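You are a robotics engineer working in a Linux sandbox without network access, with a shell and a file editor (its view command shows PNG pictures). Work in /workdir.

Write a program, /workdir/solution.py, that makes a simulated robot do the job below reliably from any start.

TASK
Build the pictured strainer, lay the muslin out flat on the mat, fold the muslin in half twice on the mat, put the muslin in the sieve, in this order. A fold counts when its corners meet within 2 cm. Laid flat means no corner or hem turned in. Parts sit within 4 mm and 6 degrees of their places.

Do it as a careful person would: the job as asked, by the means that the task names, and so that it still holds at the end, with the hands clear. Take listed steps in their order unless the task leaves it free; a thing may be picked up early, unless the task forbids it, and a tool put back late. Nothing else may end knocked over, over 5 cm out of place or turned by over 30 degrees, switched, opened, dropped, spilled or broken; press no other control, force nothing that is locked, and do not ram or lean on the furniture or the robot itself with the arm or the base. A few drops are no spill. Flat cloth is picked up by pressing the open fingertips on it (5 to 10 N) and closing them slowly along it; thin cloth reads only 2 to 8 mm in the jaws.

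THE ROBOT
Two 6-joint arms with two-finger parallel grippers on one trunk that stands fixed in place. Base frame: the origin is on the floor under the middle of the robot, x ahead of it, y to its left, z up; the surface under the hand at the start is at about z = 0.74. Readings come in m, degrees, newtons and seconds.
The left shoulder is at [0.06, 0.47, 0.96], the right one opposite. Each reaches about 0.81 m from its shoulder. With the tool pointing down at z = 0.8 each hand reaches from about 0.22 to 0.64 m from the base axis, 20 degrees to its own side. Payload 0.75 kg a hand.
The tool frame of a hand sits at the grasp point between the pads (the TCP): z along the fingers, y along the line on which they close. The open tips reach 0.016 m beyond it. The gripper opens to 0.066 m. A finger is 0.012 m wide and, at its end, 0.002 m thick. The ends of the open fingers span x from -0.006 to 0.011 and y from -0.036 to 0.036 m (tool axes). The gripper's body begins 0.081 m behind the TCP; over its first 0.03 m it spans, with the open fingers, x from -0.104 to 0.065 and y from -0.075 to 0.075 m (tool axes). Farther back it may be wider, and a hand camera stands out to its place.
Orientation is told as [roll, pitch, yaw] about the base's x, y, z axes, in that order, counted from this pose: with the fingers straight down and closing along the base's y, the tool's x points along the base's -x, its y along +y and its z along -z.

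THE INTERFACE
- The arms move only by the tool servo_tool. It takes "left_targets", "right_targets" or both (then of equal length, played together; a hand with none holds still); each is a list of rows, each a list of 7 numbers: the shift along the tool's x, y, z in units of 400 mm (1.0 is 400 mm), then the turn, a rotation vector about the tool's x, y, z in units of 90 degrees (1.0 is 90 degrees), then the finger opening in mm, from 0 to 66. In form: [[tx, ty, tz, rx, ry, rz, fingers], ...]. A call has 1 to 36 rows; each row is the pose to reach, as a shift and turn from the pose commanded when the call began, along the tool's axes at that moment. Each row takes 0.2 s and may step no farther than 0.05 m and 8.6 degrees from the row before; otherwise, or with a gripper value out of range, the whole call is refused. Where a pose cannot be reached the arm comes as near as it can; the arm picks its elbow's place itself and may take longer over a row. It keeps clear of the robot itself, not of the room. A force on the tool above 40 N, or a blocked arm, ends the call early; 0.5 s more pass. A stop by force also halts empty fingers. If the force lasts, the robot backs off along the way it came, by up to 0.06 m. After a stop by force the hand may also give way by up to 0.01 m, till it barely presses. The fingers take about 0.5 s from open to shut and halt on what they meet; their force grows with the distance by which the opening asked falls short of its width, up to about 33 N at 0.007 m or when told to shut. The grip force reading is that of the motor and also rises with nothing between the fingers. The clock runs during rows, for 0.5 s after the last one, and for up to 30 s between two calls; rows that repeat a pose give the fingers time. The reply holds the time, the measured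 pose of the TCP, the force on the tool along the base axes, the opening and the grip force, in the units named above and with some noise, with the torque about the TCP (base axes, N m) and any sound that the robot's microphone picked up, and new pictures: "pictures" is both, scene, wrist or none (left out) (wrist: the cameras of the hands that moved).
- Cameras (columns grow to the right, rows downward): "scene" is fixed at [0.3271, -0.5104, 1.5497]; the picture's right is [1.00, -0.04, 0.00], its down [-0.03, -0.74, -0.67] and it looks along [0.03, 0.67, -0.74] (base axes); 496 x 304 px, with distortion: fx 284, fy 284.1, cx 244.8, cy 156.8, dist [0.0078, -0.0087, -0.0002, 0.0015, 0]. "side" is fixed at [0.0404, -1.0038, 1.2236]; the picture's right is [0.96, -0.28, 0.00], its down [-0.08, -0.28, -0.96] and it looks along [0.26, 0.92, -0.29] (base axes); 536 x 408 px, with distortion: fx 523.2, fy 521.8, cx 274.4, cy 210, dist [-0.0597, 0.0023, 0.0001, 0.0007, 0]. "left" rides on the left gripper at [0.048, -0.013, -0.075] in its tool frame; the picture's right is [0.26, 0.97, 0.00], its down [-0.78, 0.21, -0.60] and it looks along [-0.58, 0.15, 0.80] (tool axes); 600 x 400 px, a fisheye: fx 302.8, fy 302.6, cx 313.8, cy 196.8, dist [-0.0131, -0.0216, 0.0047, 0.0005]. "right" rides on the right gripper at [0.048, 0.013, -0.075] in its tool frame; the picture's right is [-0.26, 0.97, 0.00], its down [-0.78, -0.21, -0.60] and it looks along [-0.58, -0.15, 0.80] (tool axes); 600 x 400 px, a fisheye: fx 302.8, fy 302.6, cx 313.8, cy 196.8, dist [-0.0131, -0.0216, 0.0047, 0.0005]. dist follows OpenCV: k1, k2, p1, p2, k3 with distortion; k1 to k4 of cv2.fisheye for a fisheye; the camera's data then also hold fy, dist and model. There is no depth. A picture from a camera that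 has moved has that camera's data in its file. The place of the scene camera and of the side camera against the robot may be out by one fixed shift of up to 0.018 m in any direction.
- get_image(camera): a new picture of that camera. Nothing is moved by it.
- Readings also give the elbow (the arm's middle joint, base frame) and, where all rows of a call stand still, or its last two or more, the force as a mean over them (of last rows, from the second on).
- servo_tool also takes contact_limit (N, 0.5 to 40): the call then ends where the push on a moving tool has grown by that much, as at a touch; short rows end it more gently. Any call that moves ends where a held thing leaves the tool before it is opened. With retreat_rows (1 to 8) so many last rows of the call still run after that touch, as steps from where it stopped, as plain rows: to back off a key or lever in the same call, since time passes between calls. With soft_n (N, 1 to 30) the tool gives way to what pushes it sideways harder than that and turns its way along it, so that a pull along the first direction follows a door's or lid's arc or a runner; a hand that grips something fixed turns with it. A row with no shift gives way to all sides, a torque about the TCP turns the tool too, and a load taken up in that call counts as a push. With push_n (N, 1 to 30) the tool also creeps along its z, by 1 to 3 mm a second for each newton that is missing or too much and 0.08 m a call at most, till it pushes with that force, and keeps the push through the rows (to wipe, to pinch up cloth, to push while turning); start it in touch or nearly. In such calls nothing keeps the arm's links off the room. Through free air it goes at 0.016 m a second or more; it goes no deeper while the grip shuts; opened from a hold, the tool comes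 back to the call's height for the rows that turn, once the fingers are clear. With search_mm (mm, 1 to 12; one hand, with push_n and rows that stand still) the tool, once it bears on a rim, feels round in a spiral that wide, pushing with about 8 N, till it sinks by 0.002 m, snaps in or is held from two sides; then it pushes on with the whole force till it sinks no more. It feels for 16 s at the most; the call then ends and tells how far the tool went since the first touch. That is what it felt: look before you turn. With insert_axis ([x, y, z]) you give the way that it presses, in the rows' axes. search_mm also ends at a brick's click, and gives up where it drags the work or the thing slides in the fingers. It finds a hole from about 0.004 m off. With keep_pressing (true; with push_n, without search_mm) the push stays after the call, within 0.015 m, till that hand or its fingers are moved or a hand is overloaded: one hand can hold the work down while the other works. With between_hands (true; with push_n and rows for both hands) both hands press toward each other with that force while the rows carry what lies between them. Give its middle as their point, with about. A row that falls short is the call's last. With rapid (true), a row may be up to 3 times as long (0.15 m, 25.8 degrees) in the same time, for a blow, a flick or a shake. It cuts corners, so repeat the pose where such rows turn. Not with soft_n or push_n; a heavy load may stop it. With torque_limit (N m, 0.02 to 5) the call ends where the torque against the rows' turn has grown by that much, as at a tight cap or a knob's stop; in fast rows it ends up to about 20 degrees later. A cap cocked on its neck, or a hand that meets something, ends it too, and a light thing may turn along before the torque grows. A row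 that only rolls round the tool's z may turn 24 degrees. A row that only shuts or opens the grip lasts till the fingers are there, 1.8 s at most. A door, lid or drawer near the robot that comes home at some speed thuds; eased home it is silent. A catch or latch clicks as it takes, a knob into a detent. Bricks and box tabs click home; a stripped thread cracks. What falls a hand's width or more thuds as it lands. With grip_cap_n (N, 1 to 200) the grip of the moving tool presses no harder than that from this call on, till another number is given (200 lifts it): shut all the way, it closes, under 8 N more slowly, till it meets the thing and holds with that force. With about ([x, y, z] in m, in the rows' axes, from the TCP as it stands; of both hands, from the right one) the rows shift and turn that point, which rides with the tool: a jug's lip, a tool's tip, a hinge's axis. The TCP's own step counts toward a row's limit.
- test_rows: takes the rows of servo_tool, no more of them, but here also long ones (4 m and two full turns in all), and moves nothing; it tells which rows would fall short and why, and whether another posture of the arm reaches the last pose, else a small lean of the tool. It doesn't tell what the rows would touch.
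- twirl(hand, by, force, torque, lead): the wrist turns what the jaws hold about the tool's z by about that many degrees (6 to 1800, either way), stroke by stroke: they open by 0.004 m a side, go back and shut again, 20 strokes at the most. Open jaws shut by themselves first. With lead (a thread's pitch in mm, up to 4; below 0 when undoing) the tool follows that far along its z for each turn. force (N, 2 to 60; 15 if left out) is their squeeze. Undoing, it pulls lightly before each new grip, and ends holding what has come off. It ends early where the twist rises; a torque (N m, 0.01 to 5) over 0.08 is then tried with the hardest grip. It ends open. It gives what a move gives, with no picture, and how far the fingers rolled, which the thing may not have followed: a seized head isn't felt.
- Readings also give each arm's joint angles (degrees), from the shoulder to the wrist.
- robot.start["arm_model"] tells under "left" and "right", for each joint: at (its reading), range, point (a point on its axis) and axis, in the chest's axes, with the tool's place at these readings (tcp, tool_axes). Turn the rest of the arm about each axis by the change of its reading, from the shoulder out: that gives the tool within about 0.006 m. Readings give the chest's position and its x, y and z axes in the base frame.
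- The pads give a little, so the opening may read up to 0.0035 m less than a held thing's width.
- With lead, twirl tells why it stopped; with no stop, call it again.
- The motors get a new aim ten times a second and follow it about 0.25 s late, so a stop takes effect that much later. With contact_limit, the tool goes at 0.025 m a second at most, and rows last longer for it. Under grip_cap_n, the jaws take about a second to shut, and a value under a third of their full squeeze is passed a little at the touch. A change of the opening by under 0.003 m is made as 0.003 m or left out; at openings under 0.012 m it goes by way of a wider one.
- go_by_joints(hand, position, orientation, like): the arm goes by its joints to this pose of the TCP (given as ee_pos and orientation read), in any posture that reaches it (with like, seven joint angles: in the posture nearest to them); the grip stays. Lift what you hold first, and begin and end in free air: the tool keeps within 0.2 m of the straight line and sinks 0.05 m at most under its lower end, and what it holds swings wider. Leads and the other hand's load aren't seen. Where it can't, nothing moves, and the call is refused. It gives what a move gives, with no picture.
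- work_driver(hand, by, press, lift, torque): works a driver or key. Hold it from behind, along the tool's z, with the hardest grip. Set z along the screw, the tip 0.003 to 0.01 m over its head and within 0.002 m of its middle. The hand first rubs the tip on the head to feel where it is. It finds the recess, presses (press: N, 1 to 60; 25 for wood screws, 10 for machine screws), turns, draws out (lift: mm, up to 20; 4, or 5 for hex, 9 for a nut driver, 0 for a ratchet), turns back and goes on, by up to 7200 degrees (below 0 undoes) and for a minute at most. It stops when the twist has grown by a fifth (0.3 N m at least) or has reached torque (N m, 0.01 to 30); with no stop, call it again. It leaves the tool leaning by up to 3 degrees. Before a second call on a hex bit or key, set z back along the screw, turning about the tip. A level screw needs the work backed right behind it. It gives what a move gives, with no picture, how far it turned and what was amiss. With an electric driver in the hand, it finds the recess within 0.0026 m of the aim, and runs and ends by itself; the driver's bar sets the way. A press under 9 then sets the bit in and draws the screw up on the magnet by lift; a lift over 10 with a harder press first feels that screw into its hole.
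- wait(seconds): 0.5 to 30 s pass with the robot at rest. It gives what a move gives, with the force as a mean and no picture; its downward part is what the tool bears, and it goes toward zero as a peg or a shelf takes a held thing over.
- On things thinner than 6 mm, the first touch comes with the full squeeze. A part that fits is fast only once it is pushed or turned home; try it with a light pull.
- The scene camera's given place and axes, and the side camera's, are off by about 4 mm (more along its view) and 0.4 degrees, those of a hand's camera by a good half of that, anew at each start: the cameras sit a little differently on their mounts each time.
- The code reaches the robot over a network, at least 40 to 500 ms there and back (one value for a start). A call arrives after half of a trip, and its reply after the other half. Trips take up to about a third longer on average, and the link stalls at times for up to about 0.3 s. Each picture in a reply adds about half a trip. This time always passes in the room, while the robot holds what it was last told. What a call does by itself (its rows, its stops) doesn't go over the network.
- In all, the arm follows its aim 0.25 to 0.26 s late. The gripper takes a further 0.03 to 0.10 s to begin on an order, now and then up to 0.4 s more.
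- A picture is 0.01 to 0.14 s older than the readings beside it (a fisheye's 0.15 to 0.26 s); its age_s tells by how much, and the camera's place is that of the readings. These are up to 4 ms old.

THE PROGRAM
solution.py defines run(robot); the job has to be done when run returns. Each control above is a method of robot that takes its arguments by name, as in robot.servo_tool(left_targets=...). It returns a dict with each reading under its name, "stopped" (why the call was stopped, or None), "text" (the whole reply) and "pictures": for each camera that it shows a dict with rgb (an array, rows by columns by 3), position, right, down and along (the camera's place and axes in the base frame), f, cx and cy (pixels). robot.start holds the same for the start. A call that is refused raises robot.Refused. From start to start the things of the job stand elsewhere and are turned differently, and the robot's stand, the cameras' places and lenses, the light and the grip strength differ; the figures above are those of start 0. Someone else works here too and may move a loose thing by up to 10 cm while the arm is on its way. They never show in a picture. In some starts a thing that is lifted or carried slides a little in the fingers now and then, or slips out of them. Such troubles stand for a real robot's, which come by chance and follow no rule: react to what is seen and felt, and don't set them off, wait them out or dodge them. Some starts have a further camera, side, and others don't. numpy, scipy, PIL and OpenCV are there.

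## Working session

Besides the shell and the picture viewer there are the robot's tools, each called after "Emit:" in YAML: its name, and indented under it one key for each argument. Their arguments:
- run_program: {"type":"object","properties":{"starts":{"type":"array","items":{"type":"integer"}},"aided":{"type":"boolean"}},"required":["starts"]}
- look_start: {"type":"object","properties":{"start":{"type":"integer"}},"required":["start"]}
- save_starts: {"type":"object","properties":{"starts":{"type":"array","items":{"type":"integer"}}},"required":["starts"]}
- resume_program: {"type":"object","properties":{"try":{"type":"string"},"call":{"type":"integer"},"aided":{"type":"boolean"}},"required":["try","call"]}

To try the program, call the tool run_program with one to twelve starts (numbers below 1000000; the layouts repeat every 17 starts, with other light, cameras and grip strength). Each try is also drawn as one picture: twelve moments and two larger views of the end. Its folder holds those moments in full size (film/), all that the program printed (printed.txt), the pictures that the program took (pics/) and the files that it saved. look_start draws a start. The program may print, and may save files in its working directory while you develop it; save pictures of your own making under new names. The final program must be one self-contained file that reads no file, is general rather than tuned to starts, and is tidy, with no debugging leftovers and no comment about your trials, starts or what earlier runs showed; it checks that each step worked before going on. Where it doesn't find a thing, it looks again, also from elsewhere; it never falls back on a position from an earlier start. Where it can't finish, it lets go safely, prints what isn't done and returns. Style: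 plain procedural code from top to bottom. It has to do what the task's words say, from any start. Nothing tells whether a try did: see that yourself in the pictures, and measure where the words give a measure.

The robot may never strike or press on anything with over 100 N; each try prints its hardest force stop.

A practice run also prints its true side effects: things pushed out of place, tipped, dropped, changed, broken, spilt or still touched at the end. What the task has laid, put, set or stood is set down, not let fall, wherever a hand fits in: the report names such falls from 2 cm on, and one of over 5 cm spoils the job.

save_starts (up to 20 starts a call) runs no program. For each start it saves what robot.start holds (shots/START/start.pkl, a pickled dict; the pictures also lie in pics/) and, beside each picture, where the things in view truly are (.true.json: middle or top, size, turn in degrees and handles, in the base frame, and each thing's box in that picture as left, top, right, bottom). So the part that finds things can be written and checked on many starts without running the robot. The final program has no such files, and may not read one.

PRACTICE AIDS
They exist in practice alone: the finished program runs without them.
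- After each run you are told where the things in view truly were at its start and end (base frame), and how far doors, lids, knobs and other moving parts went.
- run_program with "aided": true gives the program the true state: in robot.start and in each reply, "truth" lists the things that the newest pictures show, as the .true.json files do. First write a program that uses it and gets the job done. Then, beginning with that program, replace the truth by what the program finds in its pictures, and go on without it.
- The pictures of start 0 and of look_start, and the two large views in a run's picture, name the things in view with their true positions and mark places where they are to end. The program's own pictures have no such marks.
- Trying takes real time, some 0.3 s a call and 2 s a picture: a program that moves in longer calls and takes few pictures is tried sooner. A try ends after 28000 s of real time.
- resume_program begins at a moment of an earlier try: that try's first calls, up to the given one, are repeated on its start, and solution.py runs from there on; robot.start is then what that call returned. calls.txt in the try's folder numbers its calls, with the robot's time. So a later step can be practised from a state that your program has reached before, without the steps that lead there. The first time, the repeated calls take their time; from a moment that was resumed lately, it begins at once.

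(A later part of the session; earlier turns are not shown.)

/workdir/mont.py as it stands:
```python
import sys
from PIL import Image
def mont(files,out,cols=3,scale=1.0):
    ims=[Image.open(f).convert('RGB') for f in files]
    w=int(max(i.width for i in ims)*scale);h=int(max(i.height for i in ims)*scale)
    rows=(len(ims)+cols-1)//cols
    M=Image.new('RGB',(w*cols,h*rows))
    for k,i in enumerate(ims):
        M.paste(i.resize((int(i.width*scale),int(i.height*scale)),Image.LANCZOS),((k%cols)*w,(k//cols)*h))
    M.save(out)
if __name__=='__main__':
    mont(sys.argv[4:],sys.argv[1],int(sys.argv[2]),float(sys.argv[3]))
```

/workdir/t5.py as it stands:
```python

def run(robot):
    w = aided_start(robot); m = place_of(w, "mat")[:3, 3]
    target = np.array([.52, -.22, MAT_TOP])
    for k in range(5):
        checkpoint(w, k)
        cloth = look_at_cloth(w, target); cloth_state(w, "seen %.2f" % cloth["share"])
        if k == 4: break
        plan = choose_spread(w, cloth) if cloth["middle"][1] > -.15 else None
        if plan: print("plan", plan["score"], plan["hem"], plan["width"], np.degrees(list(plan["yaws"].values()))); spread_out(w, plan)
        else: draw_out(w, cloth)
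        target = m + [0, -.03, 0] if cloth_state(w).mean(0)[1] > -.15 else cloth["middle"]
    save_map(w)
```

```bash
cd /workdir; python3 mont.py v/a.png 5 0.9 runs/009_start{0,2,12,1}/map_*.png; for s in 0 2; do echo == $s; grep -v "observe\|before\|pressed\|checkp" runs/009_start$s/log.txt | cut -c1-175; done
```

```text
== 0
[  7  22.1]   cloth seen 0.26 [[0.544, -0.183, 0.741], [0.49, -0.228, 0.741], [0.584, -0.291, 0.767], [0.629, -0.221, 0.741]] 0.22 0.789 [0.07  0.116 0.087 0.093]
[ 13  36.8] lifted [0.0]
[ 13  36.8]   cloth pinched [[0.544, -0.183, 0.741], [0.49, -0.228, 0.741], [0.584, -0.291, 0.767], [0.629, -0.221, 0.741]] 0.22 0.789 [0.07  0.116 0.087 0.093]
[ 15  40.7]   cloth  [[0.544, -0.183, 0.741], [0.49, -0.228, 0.741], [0.584, -0.291, 0.767], [0.629, -0.221, 0.741]] 0.22 0.789 [0.07  0.116 0.087 0.093]
[ 18  55.6]   cloth seen 0.20 [[0.544, -0.183, 0.741], [0.49, -0.228, 0.741], [0.584, -0.291, 0.767], [0.629, -0.221, 0.741]] 0.22 0.789 [0.07  0.116 0.087 0.093]
[ 24  77.1] lifted [0.002]
[ 24  77.1]   cloth pinched [[0.544, -0.19, 0.741], [0.488, -0.237, 0.741], [0.596, -0.293, 0.75], [0.634, -0.219, 0.741]] 0.23 0.78 [0.073 0.122 0.084 0.095]
[ 28  91.7]   cloth  [[0.415, -0.068, 0.75], [0.39, 0.027, 0.745], [0.439, -0.066, 0.745], [0.445, -0.127, 0.749]] 0.36 0.776 [0.098 0.105 0.061 0.066]
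[ 29  96.3]   cloth seen 0.36 [[0.415, -0.068, 0.75], [0.39, 0.027, 0.745], [0.439, -0.066, 0.745], [0.445, -0.127, 0.749]] 0.36 0.776 [0.098 0.105 0.061 0.066]
[ 29  96.3] plan 1.9738 False 0.2308 [-73.6923 -73.6923]
[ 34 113.1] lifted [0.002, 0.002]
[ 34 113.1]   cloth pinched [[0.491, -0.112, 0.746], [0.392, 0.026, 0.766], [0.435, -0.07, 0.749], [0.455, -0.145, 0.751]] 0.37 0.796 [0.171 0.107 0.078 0.049]
[ 35 118.5]   cloth hanging [[0.584, -0.011, 0.918], [0.545, 0.126, 1.025], [0.614, 0.043, 0.933], [0.601, -0.053, 0.956]] 0.18 1.041 [0.178 0.142 0.1   0.059]
[ 36 120.9] stretch 0.2178 4.2 [-1.  -0.3 -1.8] [3.9 3.4 1.7] 0.0018 0.002
[ 37 123.3] stretch 0.2298 8.0 [-1.3 -0.2 -1.8] [1.8 2.5 0.1] 0.0018 0.002
[ 38 125.8] stretch 0.2418 12.6 [ 3.7 -3.7 -0.2] [5.  4.8 2.2] 0.0018 0.002
[ 40 132.9]   cloth down [[0.384, -0.07, 0.745], [0.291, 0.064, 0.748], [0.393, -0.025, 0.748], [0.408, -0.149, 0.744]] 0.33 0.778 [0.163 0.135 0.125 0.083]
[ 42 138.0]   cloth  [[0.384, -0.07, 0.744], [0.303, 0.067, 0.758], [0.391, -0.027, 0.748], [0.396, -0.161, 0.743]] 0.36 0.775 [0.16  0.129 0.134 0.092]
[ 43 146.0]   cloth seen 0.35 [[0.384, -0.07, 0.744], [0.303, 0.067, 0.758], [0.391, -0.027, 0.748], [0.396, -0.161, 0.743]] 0.36 0.775 [0.16  0.129 0.134 0.092]
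[ 43 146.0] plan 1.0163 False 0.2316 [106.3065 106.3065]
[ 49 169.6] lifted [0.0022, 0.0015]
[ 49 169.6]   cloth pinched [[0.384, -0.07, 0.744], [0.281, 0.061, 0.775], [0.379, -0.029, 0.748], [0.39, -0.158, 0.761]] 0.33 0.806 [0.17  0.136 0.13  0.09 ]
[ 50 174.4]   cloth hanging [[0.582, 0.075, 0.894], [0.538, 0.149, 1.032], [0.586, 0.048, 0.954], [0.61, -0.046, 1.027]] 0.18 1.06 [0.163 0.136 0.121 0.182]
[ 51 176.9] stretch 0.2326 2.8 [ 1.7 -1.   0. ] [-1.9 -2.4 -1.4] 0.0021 0.0017
[ 52 179.0] stretch 0.2446 3.5 [ 0.1 -0.1 -1.3] [2.  0.6 0. ] 0.0021 0.0017
[ 53 181.4] stretch 0.2566 8.5 [ 3.4 -3.7  1.6] [3.5 4.2 0.8] 0.0021 0.0017
[ 54 183.7] stretch 0.2686 11.6 [ 4.7 -4.5  1.5] [-0.4  2.1 -0.3] 0.0021 0.0017
[ 56 190.5]   cloth down [[0.432, -0.003, 0.745], [0.279, 0.081, 0.751], [0.375, -0.043, 0.746], [0.355, -0.153, 0.745]] 0.33 0.782 [0.175 0.157 0.112 0.169]
[ 58 194.7]   cloth  [[0.432, -0.004, 0.745], [0.273, 0.07, 0.749], [0.374, -0.059, 0.746], [0.343, -0.154, 0.773]] 0.36 0.777 [0.175 0.164 0.104 0.177]
[ 60 204.6]   cloth seen 0.34 [[0.432, -0.004, 0.745], [0.273, 0.07, 0.749], [0.374, -0.059, 0.746], [0.343, -0.154, 0.773]] 0.36 0.777 [0.175 0.164 0.104 0.177]
== 2
[  5  17.0]   cloth seen 0.21 [[0.544, -0.183, 0.741], [0.49, -0.228, 0.741], [0.584, -0.291, 0.767], [0.629, -0.221, 0.741]] 0.22 0.789 [0.07  0.116 0.087 0.093]
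[ 11  30.9] lifted [0.0022]
[ 11  30.9]   cloth pinched [[0.531, -0.187, 0.741], [0.479, -0.231, 0.741], [0.604, -0.285, 0.75], [0.621, -0.215, 0.741]] 0.22 0.781 [0.068 0.136 0.073 0.094]
[ 15  44.9]   cloth  [[0.366, 0.02, 0.745], [0.364, -0.097, 0.742], [0.444, -0.062, 0.765], [0.418, 0.02, 0.745]] 0.31 0.784 [0.117 0.09  0.088 0.052]
[ 16  48.8]   cloth seen 0.32 [[0.366, 0.02, 0.745], [0.364, -0.097, 0.742], [0.444, -0.062, 0.765], [0.418, 0.02, 0.745]] 0.31 0.784 [0.117 0.09  0.088 0.052]
[ 16  48.8] plan 0.8832 False 0.1877 [  71.429 -108.571]
[ 21  70.8] lifted [0.0, 0.0074]
[ 21  70.8]   cloth pinched [[0.37, 0.01, 0.745], [0.369, -0.104, 0.741], [0.444, -0.071, 0.766], [0.42, 0.017, 0.745]] 0.32 0.785 [0.114 0.086 0.094 0.05 ]
[ 24  76.5]   cloth  [[0.371, 0.011, 0.745], [0.37, -0.101, 0.741], [0.439, -0.071, 0.768], [0.421, 0.017, 0.745]] 0.33 0.779 [0.112 0.08  0.093 0.05 ]
[ 26  88.2]   cloth seen 0.32 [[0.371, 0.011, 0.745], [0.37, -0.101, 0.741], [0.439, -0.071, 0.768], [0.421, 0.017, 0.745]] 0.33 0.779 [0.112 0.08  0.093 0.05 ]
[ 26  88.2] plan 1.0528 False 0.1847 [71.4292 71.4292]
[ 31 101.9] lifted [0.0, 0.0021]
[ 31 101.9]   cloth pinched [[0.369, 0.013, 0.745], [0.363, -0.126, 0.741], [0.433, -0.083, 0.772], [0.421, 0.021, 0.745]] 0.33 0.784 [0.139 0.088 0.108 0.053]
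[ 34 107.8]   cloth  [[0.374, 0.009, 0.745], [0.363, -0.125, 0.741], [0.432, -0.081, 0.772], [0.421, 0.02, 0.745]] 0.34 0.773 [0.135 0.088 0.105 0.048]
[ 36 119.4]   cloth seen 0.34 [[0.374, 0.009, 0.745], [0.363, -0.125, 0.741], [0.432, -0.081, 0.772], [0.421, 0.02, 0.745]] 0.34 0.773 [0.135 0.088 0.105 0.048]
[ 36 119.4] plan 0.4668 False 0.1801 [-108.5606   71.4394]
[ 41 138.2] lifted [0.002, 0.0023]
[ 41 138.2]   cloth pinched [[0.37, 0.008, 0.745], [0.371, -0.131, 0.741], [0.458, -0.088, 0.77], [0.414, 0.009, 0.765]] 0.34 0.786 [0.139 0.101 0.107 0.048]
[ 42 143.9]   cloth hanging [[0.57, -0.027, 0.83], [0.495, -0.122, 0.943], [0.568, -0.015, 1.024], [0.589, 0.066, 1.027]] 0.18 1.051 [0.166 0.153 0.084 0.219]
[ 43 146.0] stretch 0.1802 1.1 [ 4.8 -4.8  2.5] [1.7 1.7 1.4] 0.0018 0.0023
[ 44 148.3] stretch 0.1922 2.3 [-2.8  0.7 -2.5] [ 0.2 -0.5 -0.4] 0.0018 0.0023
[ 45 150.6] stretch 0.2042 3.8 [ 5.4 -4.9  0.9] [1.2 1.6 0.1] 0.0018 0.0023
[ 46 153.1] stretch 0.2162 5.1 [-1.8  0.2 -0.9] [3.5 3.8 1.2] 0.0018 0.0023
[ 47 155.6] stretch 0.2282 9.8 [ 2.5 -5.6  1.4] [2.  3.7 0.4] 0.0018 0.0023
[ 49 162.4]   cloth down [[0.47, 0.02, 0.748], [0.305, -0.095, 0.747], [0.213, 0.019, 0.741], [0.337, 0.18, 0.747]] 0.58 0.778 [0.201 0.147 0.203 0.208]
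[ 51 166.8]   cloth  [[0.468, 0.017, 0.748], [0.31, -0.095, 0.741], [0.252, 0.081, 0.744], [0.331, 0.191, 0.745]] 0.67 0.777 [0.194 0.185 0.135 0.221]
[ 54 179.4]   cloth seen 0.66 [[0.468, 0.017, 0.748], [0.31, -0.095, 0.741], [0.252, 0.081, 0.744], [0.331, 0.191, 0.745]] 0.67 0.777 [0.194 0.185 0.135 0.221]
```

View /workdir/v/a.png

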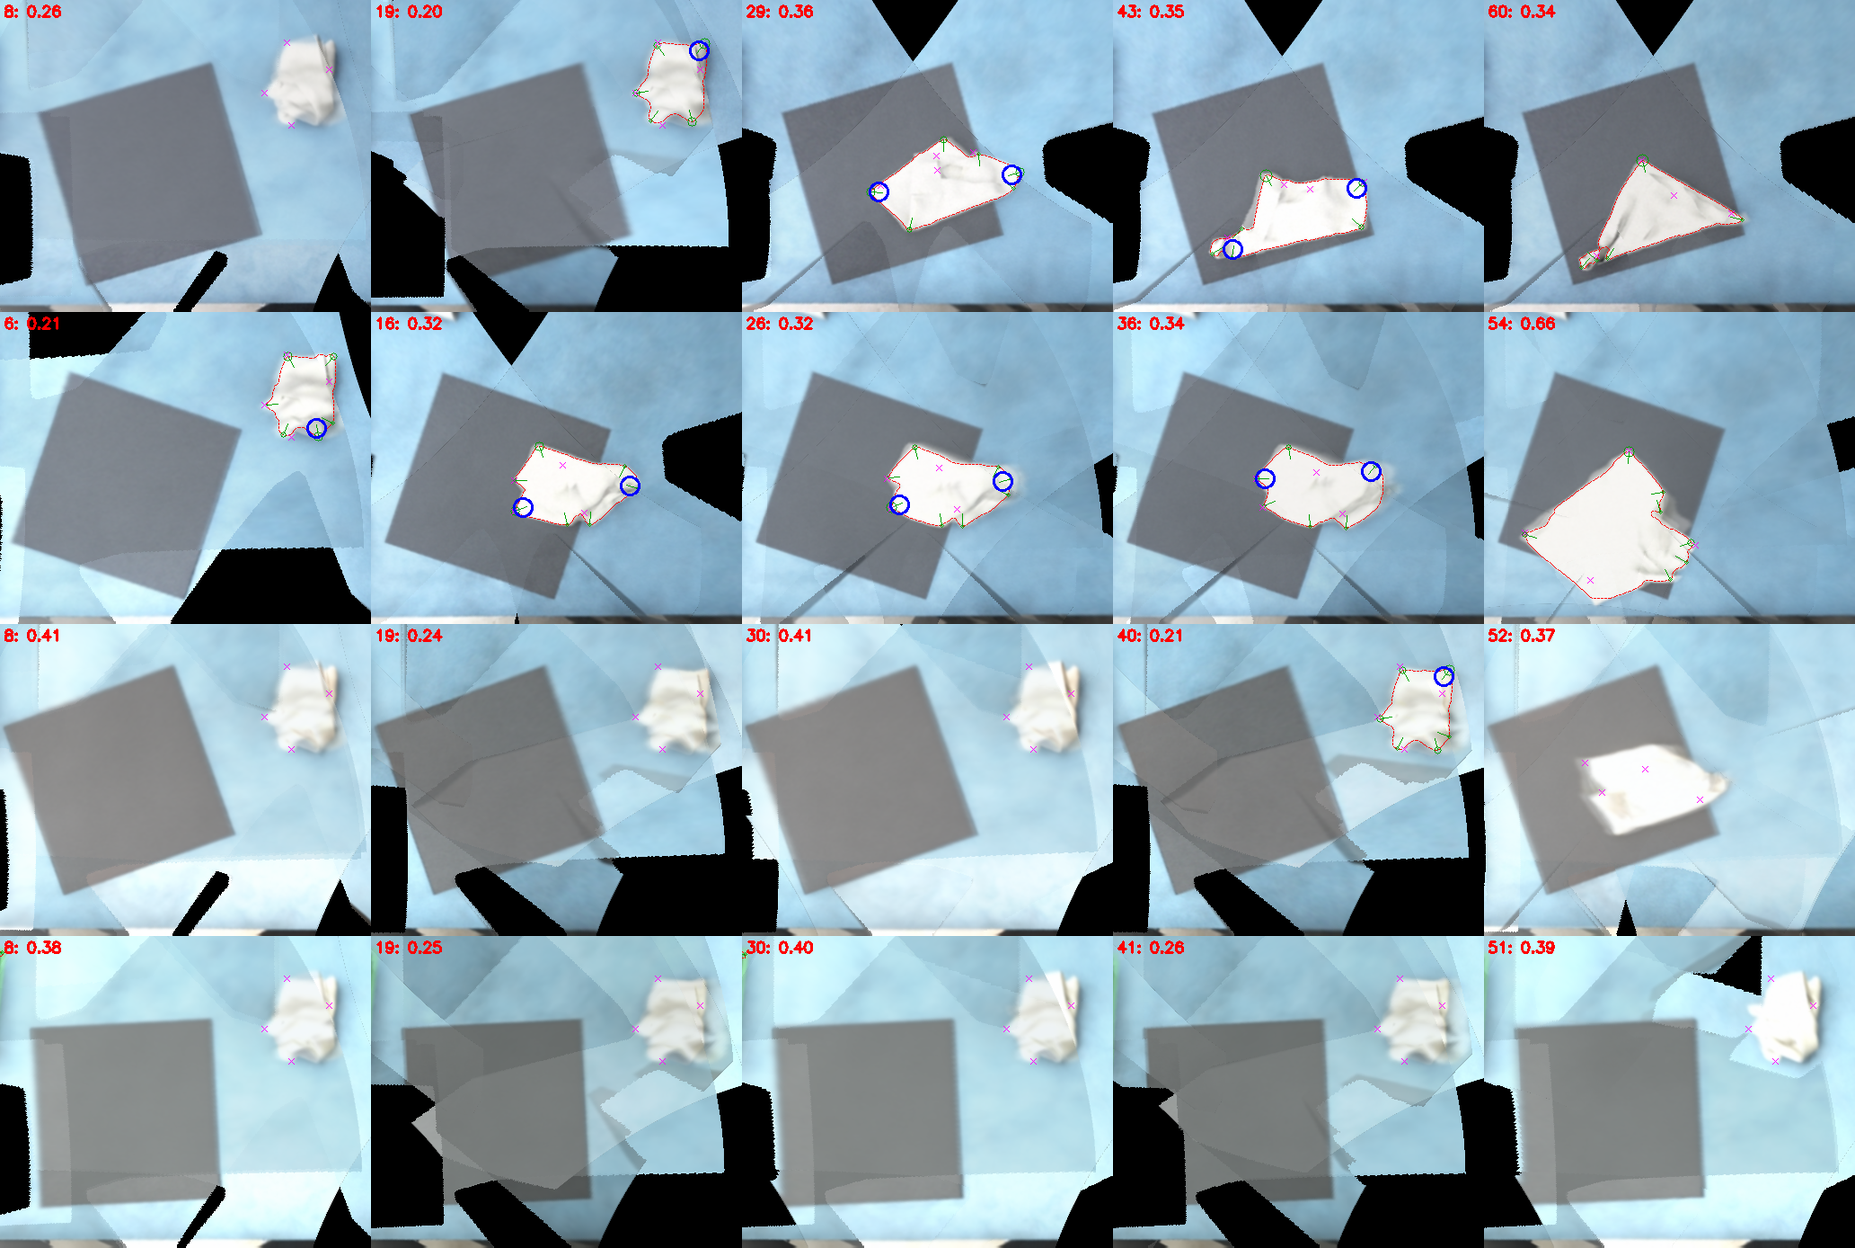

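```bash
cd /workdir && wc -l src/*.py devc.py dev.py t5.py fake.py rp.py && cat src/10_geom.py src/20_arm.py
```

```text
   94 src/10_geom.py
  244 src/20_arm.py
  181 src/30_vision.py
  101 src/35_filter.py
  117 src/40_space.py
   49 src/45_map.py
   88 src/60_cloth.py
  200 src/65_handle.py
   53 devc.py
   31 dev.py
   13 t5.py
   48 fake.py
   42 rp.py
 1261 total
import cv2
import numpy as np

TABLE, TABLE_EDGE = 0.74, 0.222
HANDS = ("left", "right")
SIDES = {"left": 1.0, "right": -1.0}
DOWN = np.diag([-1.0, 1.0, -1.0])
UP = np.array([0.0, 0.0, 1.0])


class GiveUp(Exception):
    """A step cannot be finished."""


# ---------------------------------------------------------------- poses

def rot(vector):
    return cv2.Rodrigues(np.asarray(vector, float))[0]


def rotvec(R):
    skew = np.array([R[2, 1] - R[1, 2], R[0, 2] - R[2, 0], R[1, 0] - R[0, 1]]) / 2
    sine, cosine = np.linalg.norm(skew), (np.trace(R) - 1) / 2
    if cosine < -0.99:
        return cv2.Rodrigues(np.ascontiguousarray(R))[0].ravel()
    return skew * np.arctan2(sine, cosine) / max(sine, 1e-15)


def pose(R=np.eye(3), p=(0, 0, 0)):
    T = np.eye(4)
    T[:3, :3], T[:3, 3] = R, p
    return T


def inv(T):
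    return pose(T[:3, :3].T, -T[:3, :3].T @ T[:3, 3])


def apply(T, points):
    return np.asarray(points, float) @ T[:3, :3].T + T[:3, 3]


def from6(v):
    return pose(rot(v[3:]), v[:3])


def to6(T):
    return np.r_[T[:3, 3], rotvec(T[:3, :3])]


def upright(x, y, z, yaw=0.0):
    return pose(rot(UP * yaw), (x, y, z))


def shifted(T, shift):
    return pose(T[:3, :3], T[:3, 3] + shift)


def raised(T, height):
    return shifted(T, UP * height)


def yaw_of(T):
    return np.arctan2(T[1, 0], T[0, 0])


def wrap(angle, period=2 * np.pi):
    return (angle + period / 2) % period - period / 2


def unit(v):
    return v / (np.linalg.norm(v, axis=-1, keepdims=True) + 1e-12)


def heading(angle):
    return np.array([np.cos(angle), np.sin(angle), 0.0])


def bearing(v):
    return np.arctan2(v[1], v[0])


def tool_axes(yaw=0.0, pitch=0.0, roll=0.0):
    return rot(UP * yaw) @ rot([0, pitch, 0]) @ rot([roll, 0, 0]) @ DOWN


def between(A, B, share):
    turn = rotvec(A[:3, :3].T @ B[:3, :3])
    return pose(A[:3, :3] @ rot(turn * share), A[:3, 3] + (B[:3, 3] - A[:3, 3]) * share)


def spread(*sigmas):
    return np.diag(np.concatenate([np.atleast_1d(s) for s in sigmas]) ** 2.0)


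# ---------------------------------------------------------------- arms

JOINTS = [0, 1, 3, 4, 5, 6]
OPEN = 66.0


def chain(arm, q):
    """The tool's pose at the joint angles q, and its Jacobian."""
    T, points, axes = np.eye(4), [], []
    for axis, point, turn in zip(arm["axes"], arm["points"], q - arm["at"]):
        points.append(apply(T, point))
        axes.append(T[:3, :3] @ axis)
        R = rot(axis * turn)
        T = T @ pose(R, point - R @ point)
    T = T @ arm["tool"]
    return T, np.c_[np.cross(axes, T[:3, 3] - np.array(points)), axes].T


def solve_joints(arm, T, q):
    """Joint angles near q that put the tool at T, or None."""
    for _ in range(40):
        now, J = chain(arm, q)
        miss = np.r_[T[:3, 3] - now[:3, 3], rotvec(T[:3, :3] @ now[:3, :3].T)]
        if np.abs(miss).max() < 2e-6:
            return q
        step = np.linalg.solve(J.T @ J + 1e-7 * np.eye(6), J.T @ miss)
        q = q + step * min(1.0, 0.3 / np.abs(step).max())
        q[2] = max(q[2], np.radians(13.0))
    return None


def fresh_joints(arm, T):
    """Joint angles for T with the elbow up and the wrist bent down, or None."""
    side = SIDES[arm["hand"]]
    way = bearing(apply(T, [0, 0, -0.2]) - arm["points"][1])
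    roll = wrap(np.arctan2(-T[0, 1], T[1, 1]) - way)
    return solve_joints(arm, T, np.array([-side * way, 0.3, 1.3, 0.0, 1.3, side * roll]))


def reachable(arm, T):
    q = fresh_joints(arm, T)
    return (q is not None and q[2] > np.radians(30.0) and q[4] > np.radians(15.0)
            and bool(np.all((q > arm["range"][:, 0] + 0.1) & (q < arm["range"][:, 1] - 0.1))))


def within_reach(arm, T):
    """T, drawn toward the shoulder if the arm is too short for it."""
    span = apply(T, [0, 0, -0.2]) - arm["points"][1]
    return shifted(T, -unit(span) * max(np.linalg.norm(span) - 0.598, 0.0))


def new_arm(start, hand):
    model, chest = start["arm_model"][hand], np.array(start["chest position"])
    axes = rot(rotvec(np.array(model["tool_axes"]).T @ DOWN)) @ DOWN
    return {"hand": hand, "at": np.radians(model["at"])[JOINTS], "range": np.radians(model["range"])[JOINTS],
            "axes": unit(np.array(model["axis"])[JOINTS]), "points": np.array(model["point"])[JOINTS] + chest,
            "tool": pose(axes, np.array(model["tcp"]) + chest),
            "trim": np.zeros((2, 6)), "load": 0.0, "grip": OPEN, "lost_aim": True}


def take_readings(w, reply):
    w["reply"] = reply
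    for hand in HANDS:
        arm = w[hand]
        roll, pitch, yaw = np.radians(reply[hand + "_orientation"])
        arm["read"] = pose(tool_axes(yaw, pitch, roll), reply[hand + "_ee_pos"])
        coarse = np.radians(reply[hand + "_joint angles"])[JOINTS]
        fine = solve_joints(arm, arm["read"], coarse)
        arm["q"] = fine if fine is not None and np.abs(fine - coarse).max() < 0.02 else coarse
        arm["opening"] = reply[hand + "_opening"]
        arm["force"] = np.array(reply.get(hand + "_mean force", reply[hand + "_wrist_force"]))


def arm_errors(w, hand, state=None):
    """What the filter holds of an arm: its joints' errors, its camera mount's error, and its height error."""
    own = (w["state"] if state is None else state)[13 * HANDS.index(hand):]
    return own[:6], own[6:12], own[12]


def tool(w, hand, q=None, state=None):
    """Where the tool truly is at these joint readings."""
    joints, _, height = arm_errors(w, hand, state)
    return raised(chain(w[hand], (w[hand]["q"] if q is None else q) + joints)[0], height)


def readings_for(w, hand, T, near):
    """The joint readings at which the tool truly is at T."""
    joints, _, height = arm_errors(w, hand)
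    q = solve_joints(w[hand], within_reach(w[hand], raised(T, -height)), near + joints)
    if q is None:
        raise GiveUp("the %s arm cannot reach %s" % (hand, np.round(T[:3, 3], 2)))
    return q - joints


def reset_aim(w, hand, target=None):
    """Go to a pose in free air by an absolute command, after which the arm's aim is known again."""
    arm = w[hand]
    q = arm["q"] if target is None else readings_for(w, hand, target, arm["q"])
    q = q - softness(arm, q)[0]
    aim = chain(arm, q)[0]
    R = aim[:3, :3] @ DOWN
    angles = np.degrees([np.arctan2(R[2, 1], R[2, 2]), -np.arcsin(R[2, 0]), np.arctan2(R[1, 0], R[0, 0])])
    take_readings(w, w["robot"].go_by_joints(hand=hand, position=aim[:3, 3].tolist(), orientation=angles.tolist(),
                                             like=np.insert(np.degrees(q), 2, 0.0).tolist()))
    arm["aim"], arm["lost_aim"] = aim, False


def play(w, aims, grips, **options):
    """Send each hand's list of aims and openings; tell whether they all ran."""
    count = len(next(iter(aims.values())))
    for first in range(0, count, 36):
        rows = {}
        for hand in aims:
            steps = [to6(inv(w[hand]["aim"]) @ T) for T in aims[hand][first:first + 36]]
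            rows[hand + "_targets"] = [[*map(float, v[:3] / 0.4), *map(float, v[3:] / (np.pi / 2)), float(g)]
                                       for v, g in zip(steps, grips[hand][first:])]
        shown = options.get("pictures", "none") if first + 36 >= count else "none"
        reply = w["robot"].servo_tool(**rows, **{**options, "pictures": shown})
        take_readings(w, reply)
        for hand in aims:
            arm = w[hand]
            arm["aim"], arm["grip"] = aims[hand][:first + 36][-1], grips[hand][:first + 36][-1]
            if reply["stopped"] or "push_n" in options or hand + " hand out of reach" in reply["text"]:
                arm["aim"], arm["lost_aim"] = chain(arm, arm["q"] - softness(arm, arm["q"])[0])[0], True
        if reply["stopped"]:
            return False
    return True


def split_turn(arm, T):
    """A tool's lean as a rotation vector, and its yaw counted from the way that the arm reaches out."""
    lean = unit(np.cross(-UP, T[:3, 2])) * np.arccos(np.clip(-T[2, 2], -1, 1))
    R, way = rot(-lean) @ T[:3, :3], bearing(apply(T, [0, 0, -0.2]) - arm["points"][1])
    return np.r_[lean[:2], way + wrap(np.arctan2(-R[0, 1], R[1, 1]) - way)]


def turn_between(arm, A, B):
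    return np.linalg.norm(split_turn(arm, B) - split_turn(arm, A))


def swung(arm, A, B, share):
    """A pose on the way from A to B, turning the way round that the wrist allows."""
    turn = split_turn(arm, A) * (1 - share) + split_turn(arm, B) * share
    return pose(rot([turn[0], turn[1], 0.0]) @ tool_axes(turn[2]), A[:3, 3] + (B[:3, 3] - A[:3, 3]) * share)


def lay_path(w, starts, goals, step):
    """Cut the straight lines through each hand's goals into rows, the same number for all hands."""
    paths = {hand: [starts[hand]] for hand in goals}
    for leg in range(len(next(iter(goals.values())))):
        ends = {hand: (paths[hand][-1], goals[hand][leg]) for hand in goals}
        count = max(max(np.linalg.norm(B[:3, 3] - A[:3, 3]) / step, turn_between(w[hand], A, B) / min(0.125, step * 6))
                    for hand, (A, B) in ends.items())
        count = max(int(np.ceil(count)), 1)
        for hand, (A, B) in ends.items():
            paths[hand] += [swung(w[hand], A, B, k / count) for k in range(1, count + 1)]
    for path in paths.values():
        path.insert(-1, between(path[-2], path[-1], 0.7))
    return paths


def softness(arm, q):
    """How far each joint sags under gravity, and how far it trails its aim because of friction."""
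    shoulder, elbow, wrist = -chain(arm, q)[1][2, [1, 2, 4]]
    torque = 19.1 * shoulder - 7.6 * elbow - 7.2 * wrist + arm["load"] * shoulder
    sag = np.array([0.0, 0.1 + 0.19 * torque, 0.25, 0.0, 0.05, 0.0])
    drag = np.array([0.12, 0.48 + 0.096 * abs(torque), 0.46, 0.08, 0.26, 0.11])
    return np.radians(sag), np.radians(drag)


def lead_friction(w, hand, path):
    """Aims that make the joints follow the path in spite of their friction, and the ways they turn last."""
    arm = w[hand]
    q, slack, way, angles, ways = arm["q"], arm["q"], np.zeros(6), [], []
    for T in path:
        q = readings_for(w, hand, T, q)
        moving = np.abs(q - slack) > 0.001
        way = np.where(moving, np.sign(q - slack), way)
        slack = np.where(moving, q - way * 0.001, slack)
        angles.append(q)
        ways.append(way)
    ways[0] = ways[1]
    aims = []
    for q, turning in zip(angles + [angles[-1]] * 2, ways + [way, 0 * way]):
        sag, drag = softness(arm, q)
        trim = arm["trim"].mean(0) + turning * (arm["trim"][1] - arm["trim"][0]) / 2
        aims.append(chain(arm, q - sag + turning * drag + trim)[0])
    return aims, angles[-1], way


def within_row_limits(w, aims):
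    """Put in extra rows wherever a step is too long for one."""
    out = {hand: [w[hand]["aim"]] for hand in aims}
    for row in range(len(next(iter(aims.values())))):
        sizes = [to6(inv(out[hand][-1]) @ aims[hand][row]) for hand in aims]
        count = 1 + int(max(max(np.linalg.norm(v[:3]) / 0.048, np.linalg.norm(v[3:]) / 0.145) for v in sizes))
        for hand in aims:
            last = out[hand][-1]
            out[hand] += [between(last, aims[hand][row], k / count) for k in range(1, count + 1)]
    return {hand: rows[1:] for hand, rows in out.items()}


def move_hands(w, goals, step=0.035, grip=None, learn=False, **options):
    """Move the tools along straight lines through their goals; tell whether the move ran to its end."""
    paths = lay_path(w, {hand: tool(w, hand) for hand in goals}, goals, step)
    plans = {hand: lead_friction(w, hand, paths[hand]) for hand in goals}
    aims = within_row_limits(w, {hand: plans[hand][0] for hand in goals})
    grips = {hand: [w[hand]["grip"] if grip is None else grip] * len(aims[hand]) for hand in goals}
    done = play(w, aims, grips, **options)
    for hand, (_, wanted, way) in plans.items():
        arm = w[hand]
        if done and learn and not arm["lost_aim"]:
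            limit = 0.6 * softness(arm, wanted)[1] + 0.001
            arm["trim"] = np.clip(arm["trim"] + 0.5 * (wanted - arm["q"]) * np.array([way < 0, way > 0]), -limit, limit)
    return done


def move(w, hand, *goals, **options):
    return move_hands(w, {hand: list(goals)}, **options)


def miss_of(w, hand, goal, point=(0, 0, 0)):
    """How far a point that rides with the tool is from its goal."""
    return apply(tool(w, hand), point) - apply(goal, point)


def settle(w, hand, goal, tolerance=0.001, point=(0, 0, 0), tries=4, **options):
    """Creep to the goal in free air until the readings agree with it."""
    for _ in range(tries):
        miss = miss_of(w, hand, goal, point)
        if np.linalg.norm(miss * [1, 1, 0.5]) < tolerance:
            return True
        move(w, hand, goal, step=0.008, learn=True, **options)
    return False


def set_grip(w, hand, opening, rows=3, **options):
    """Change the opening evenly over some rows while the arm stands still."""
    arm = w[hand]
    first = min(arm["opening"] * 1000, OPEN) if rows > 3 else opening
    grips = list(np.linspace(first, opening, rows))
    return play(w, {hand: [arm["aim"]] * rows}, {hand: grips}, **options)
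```

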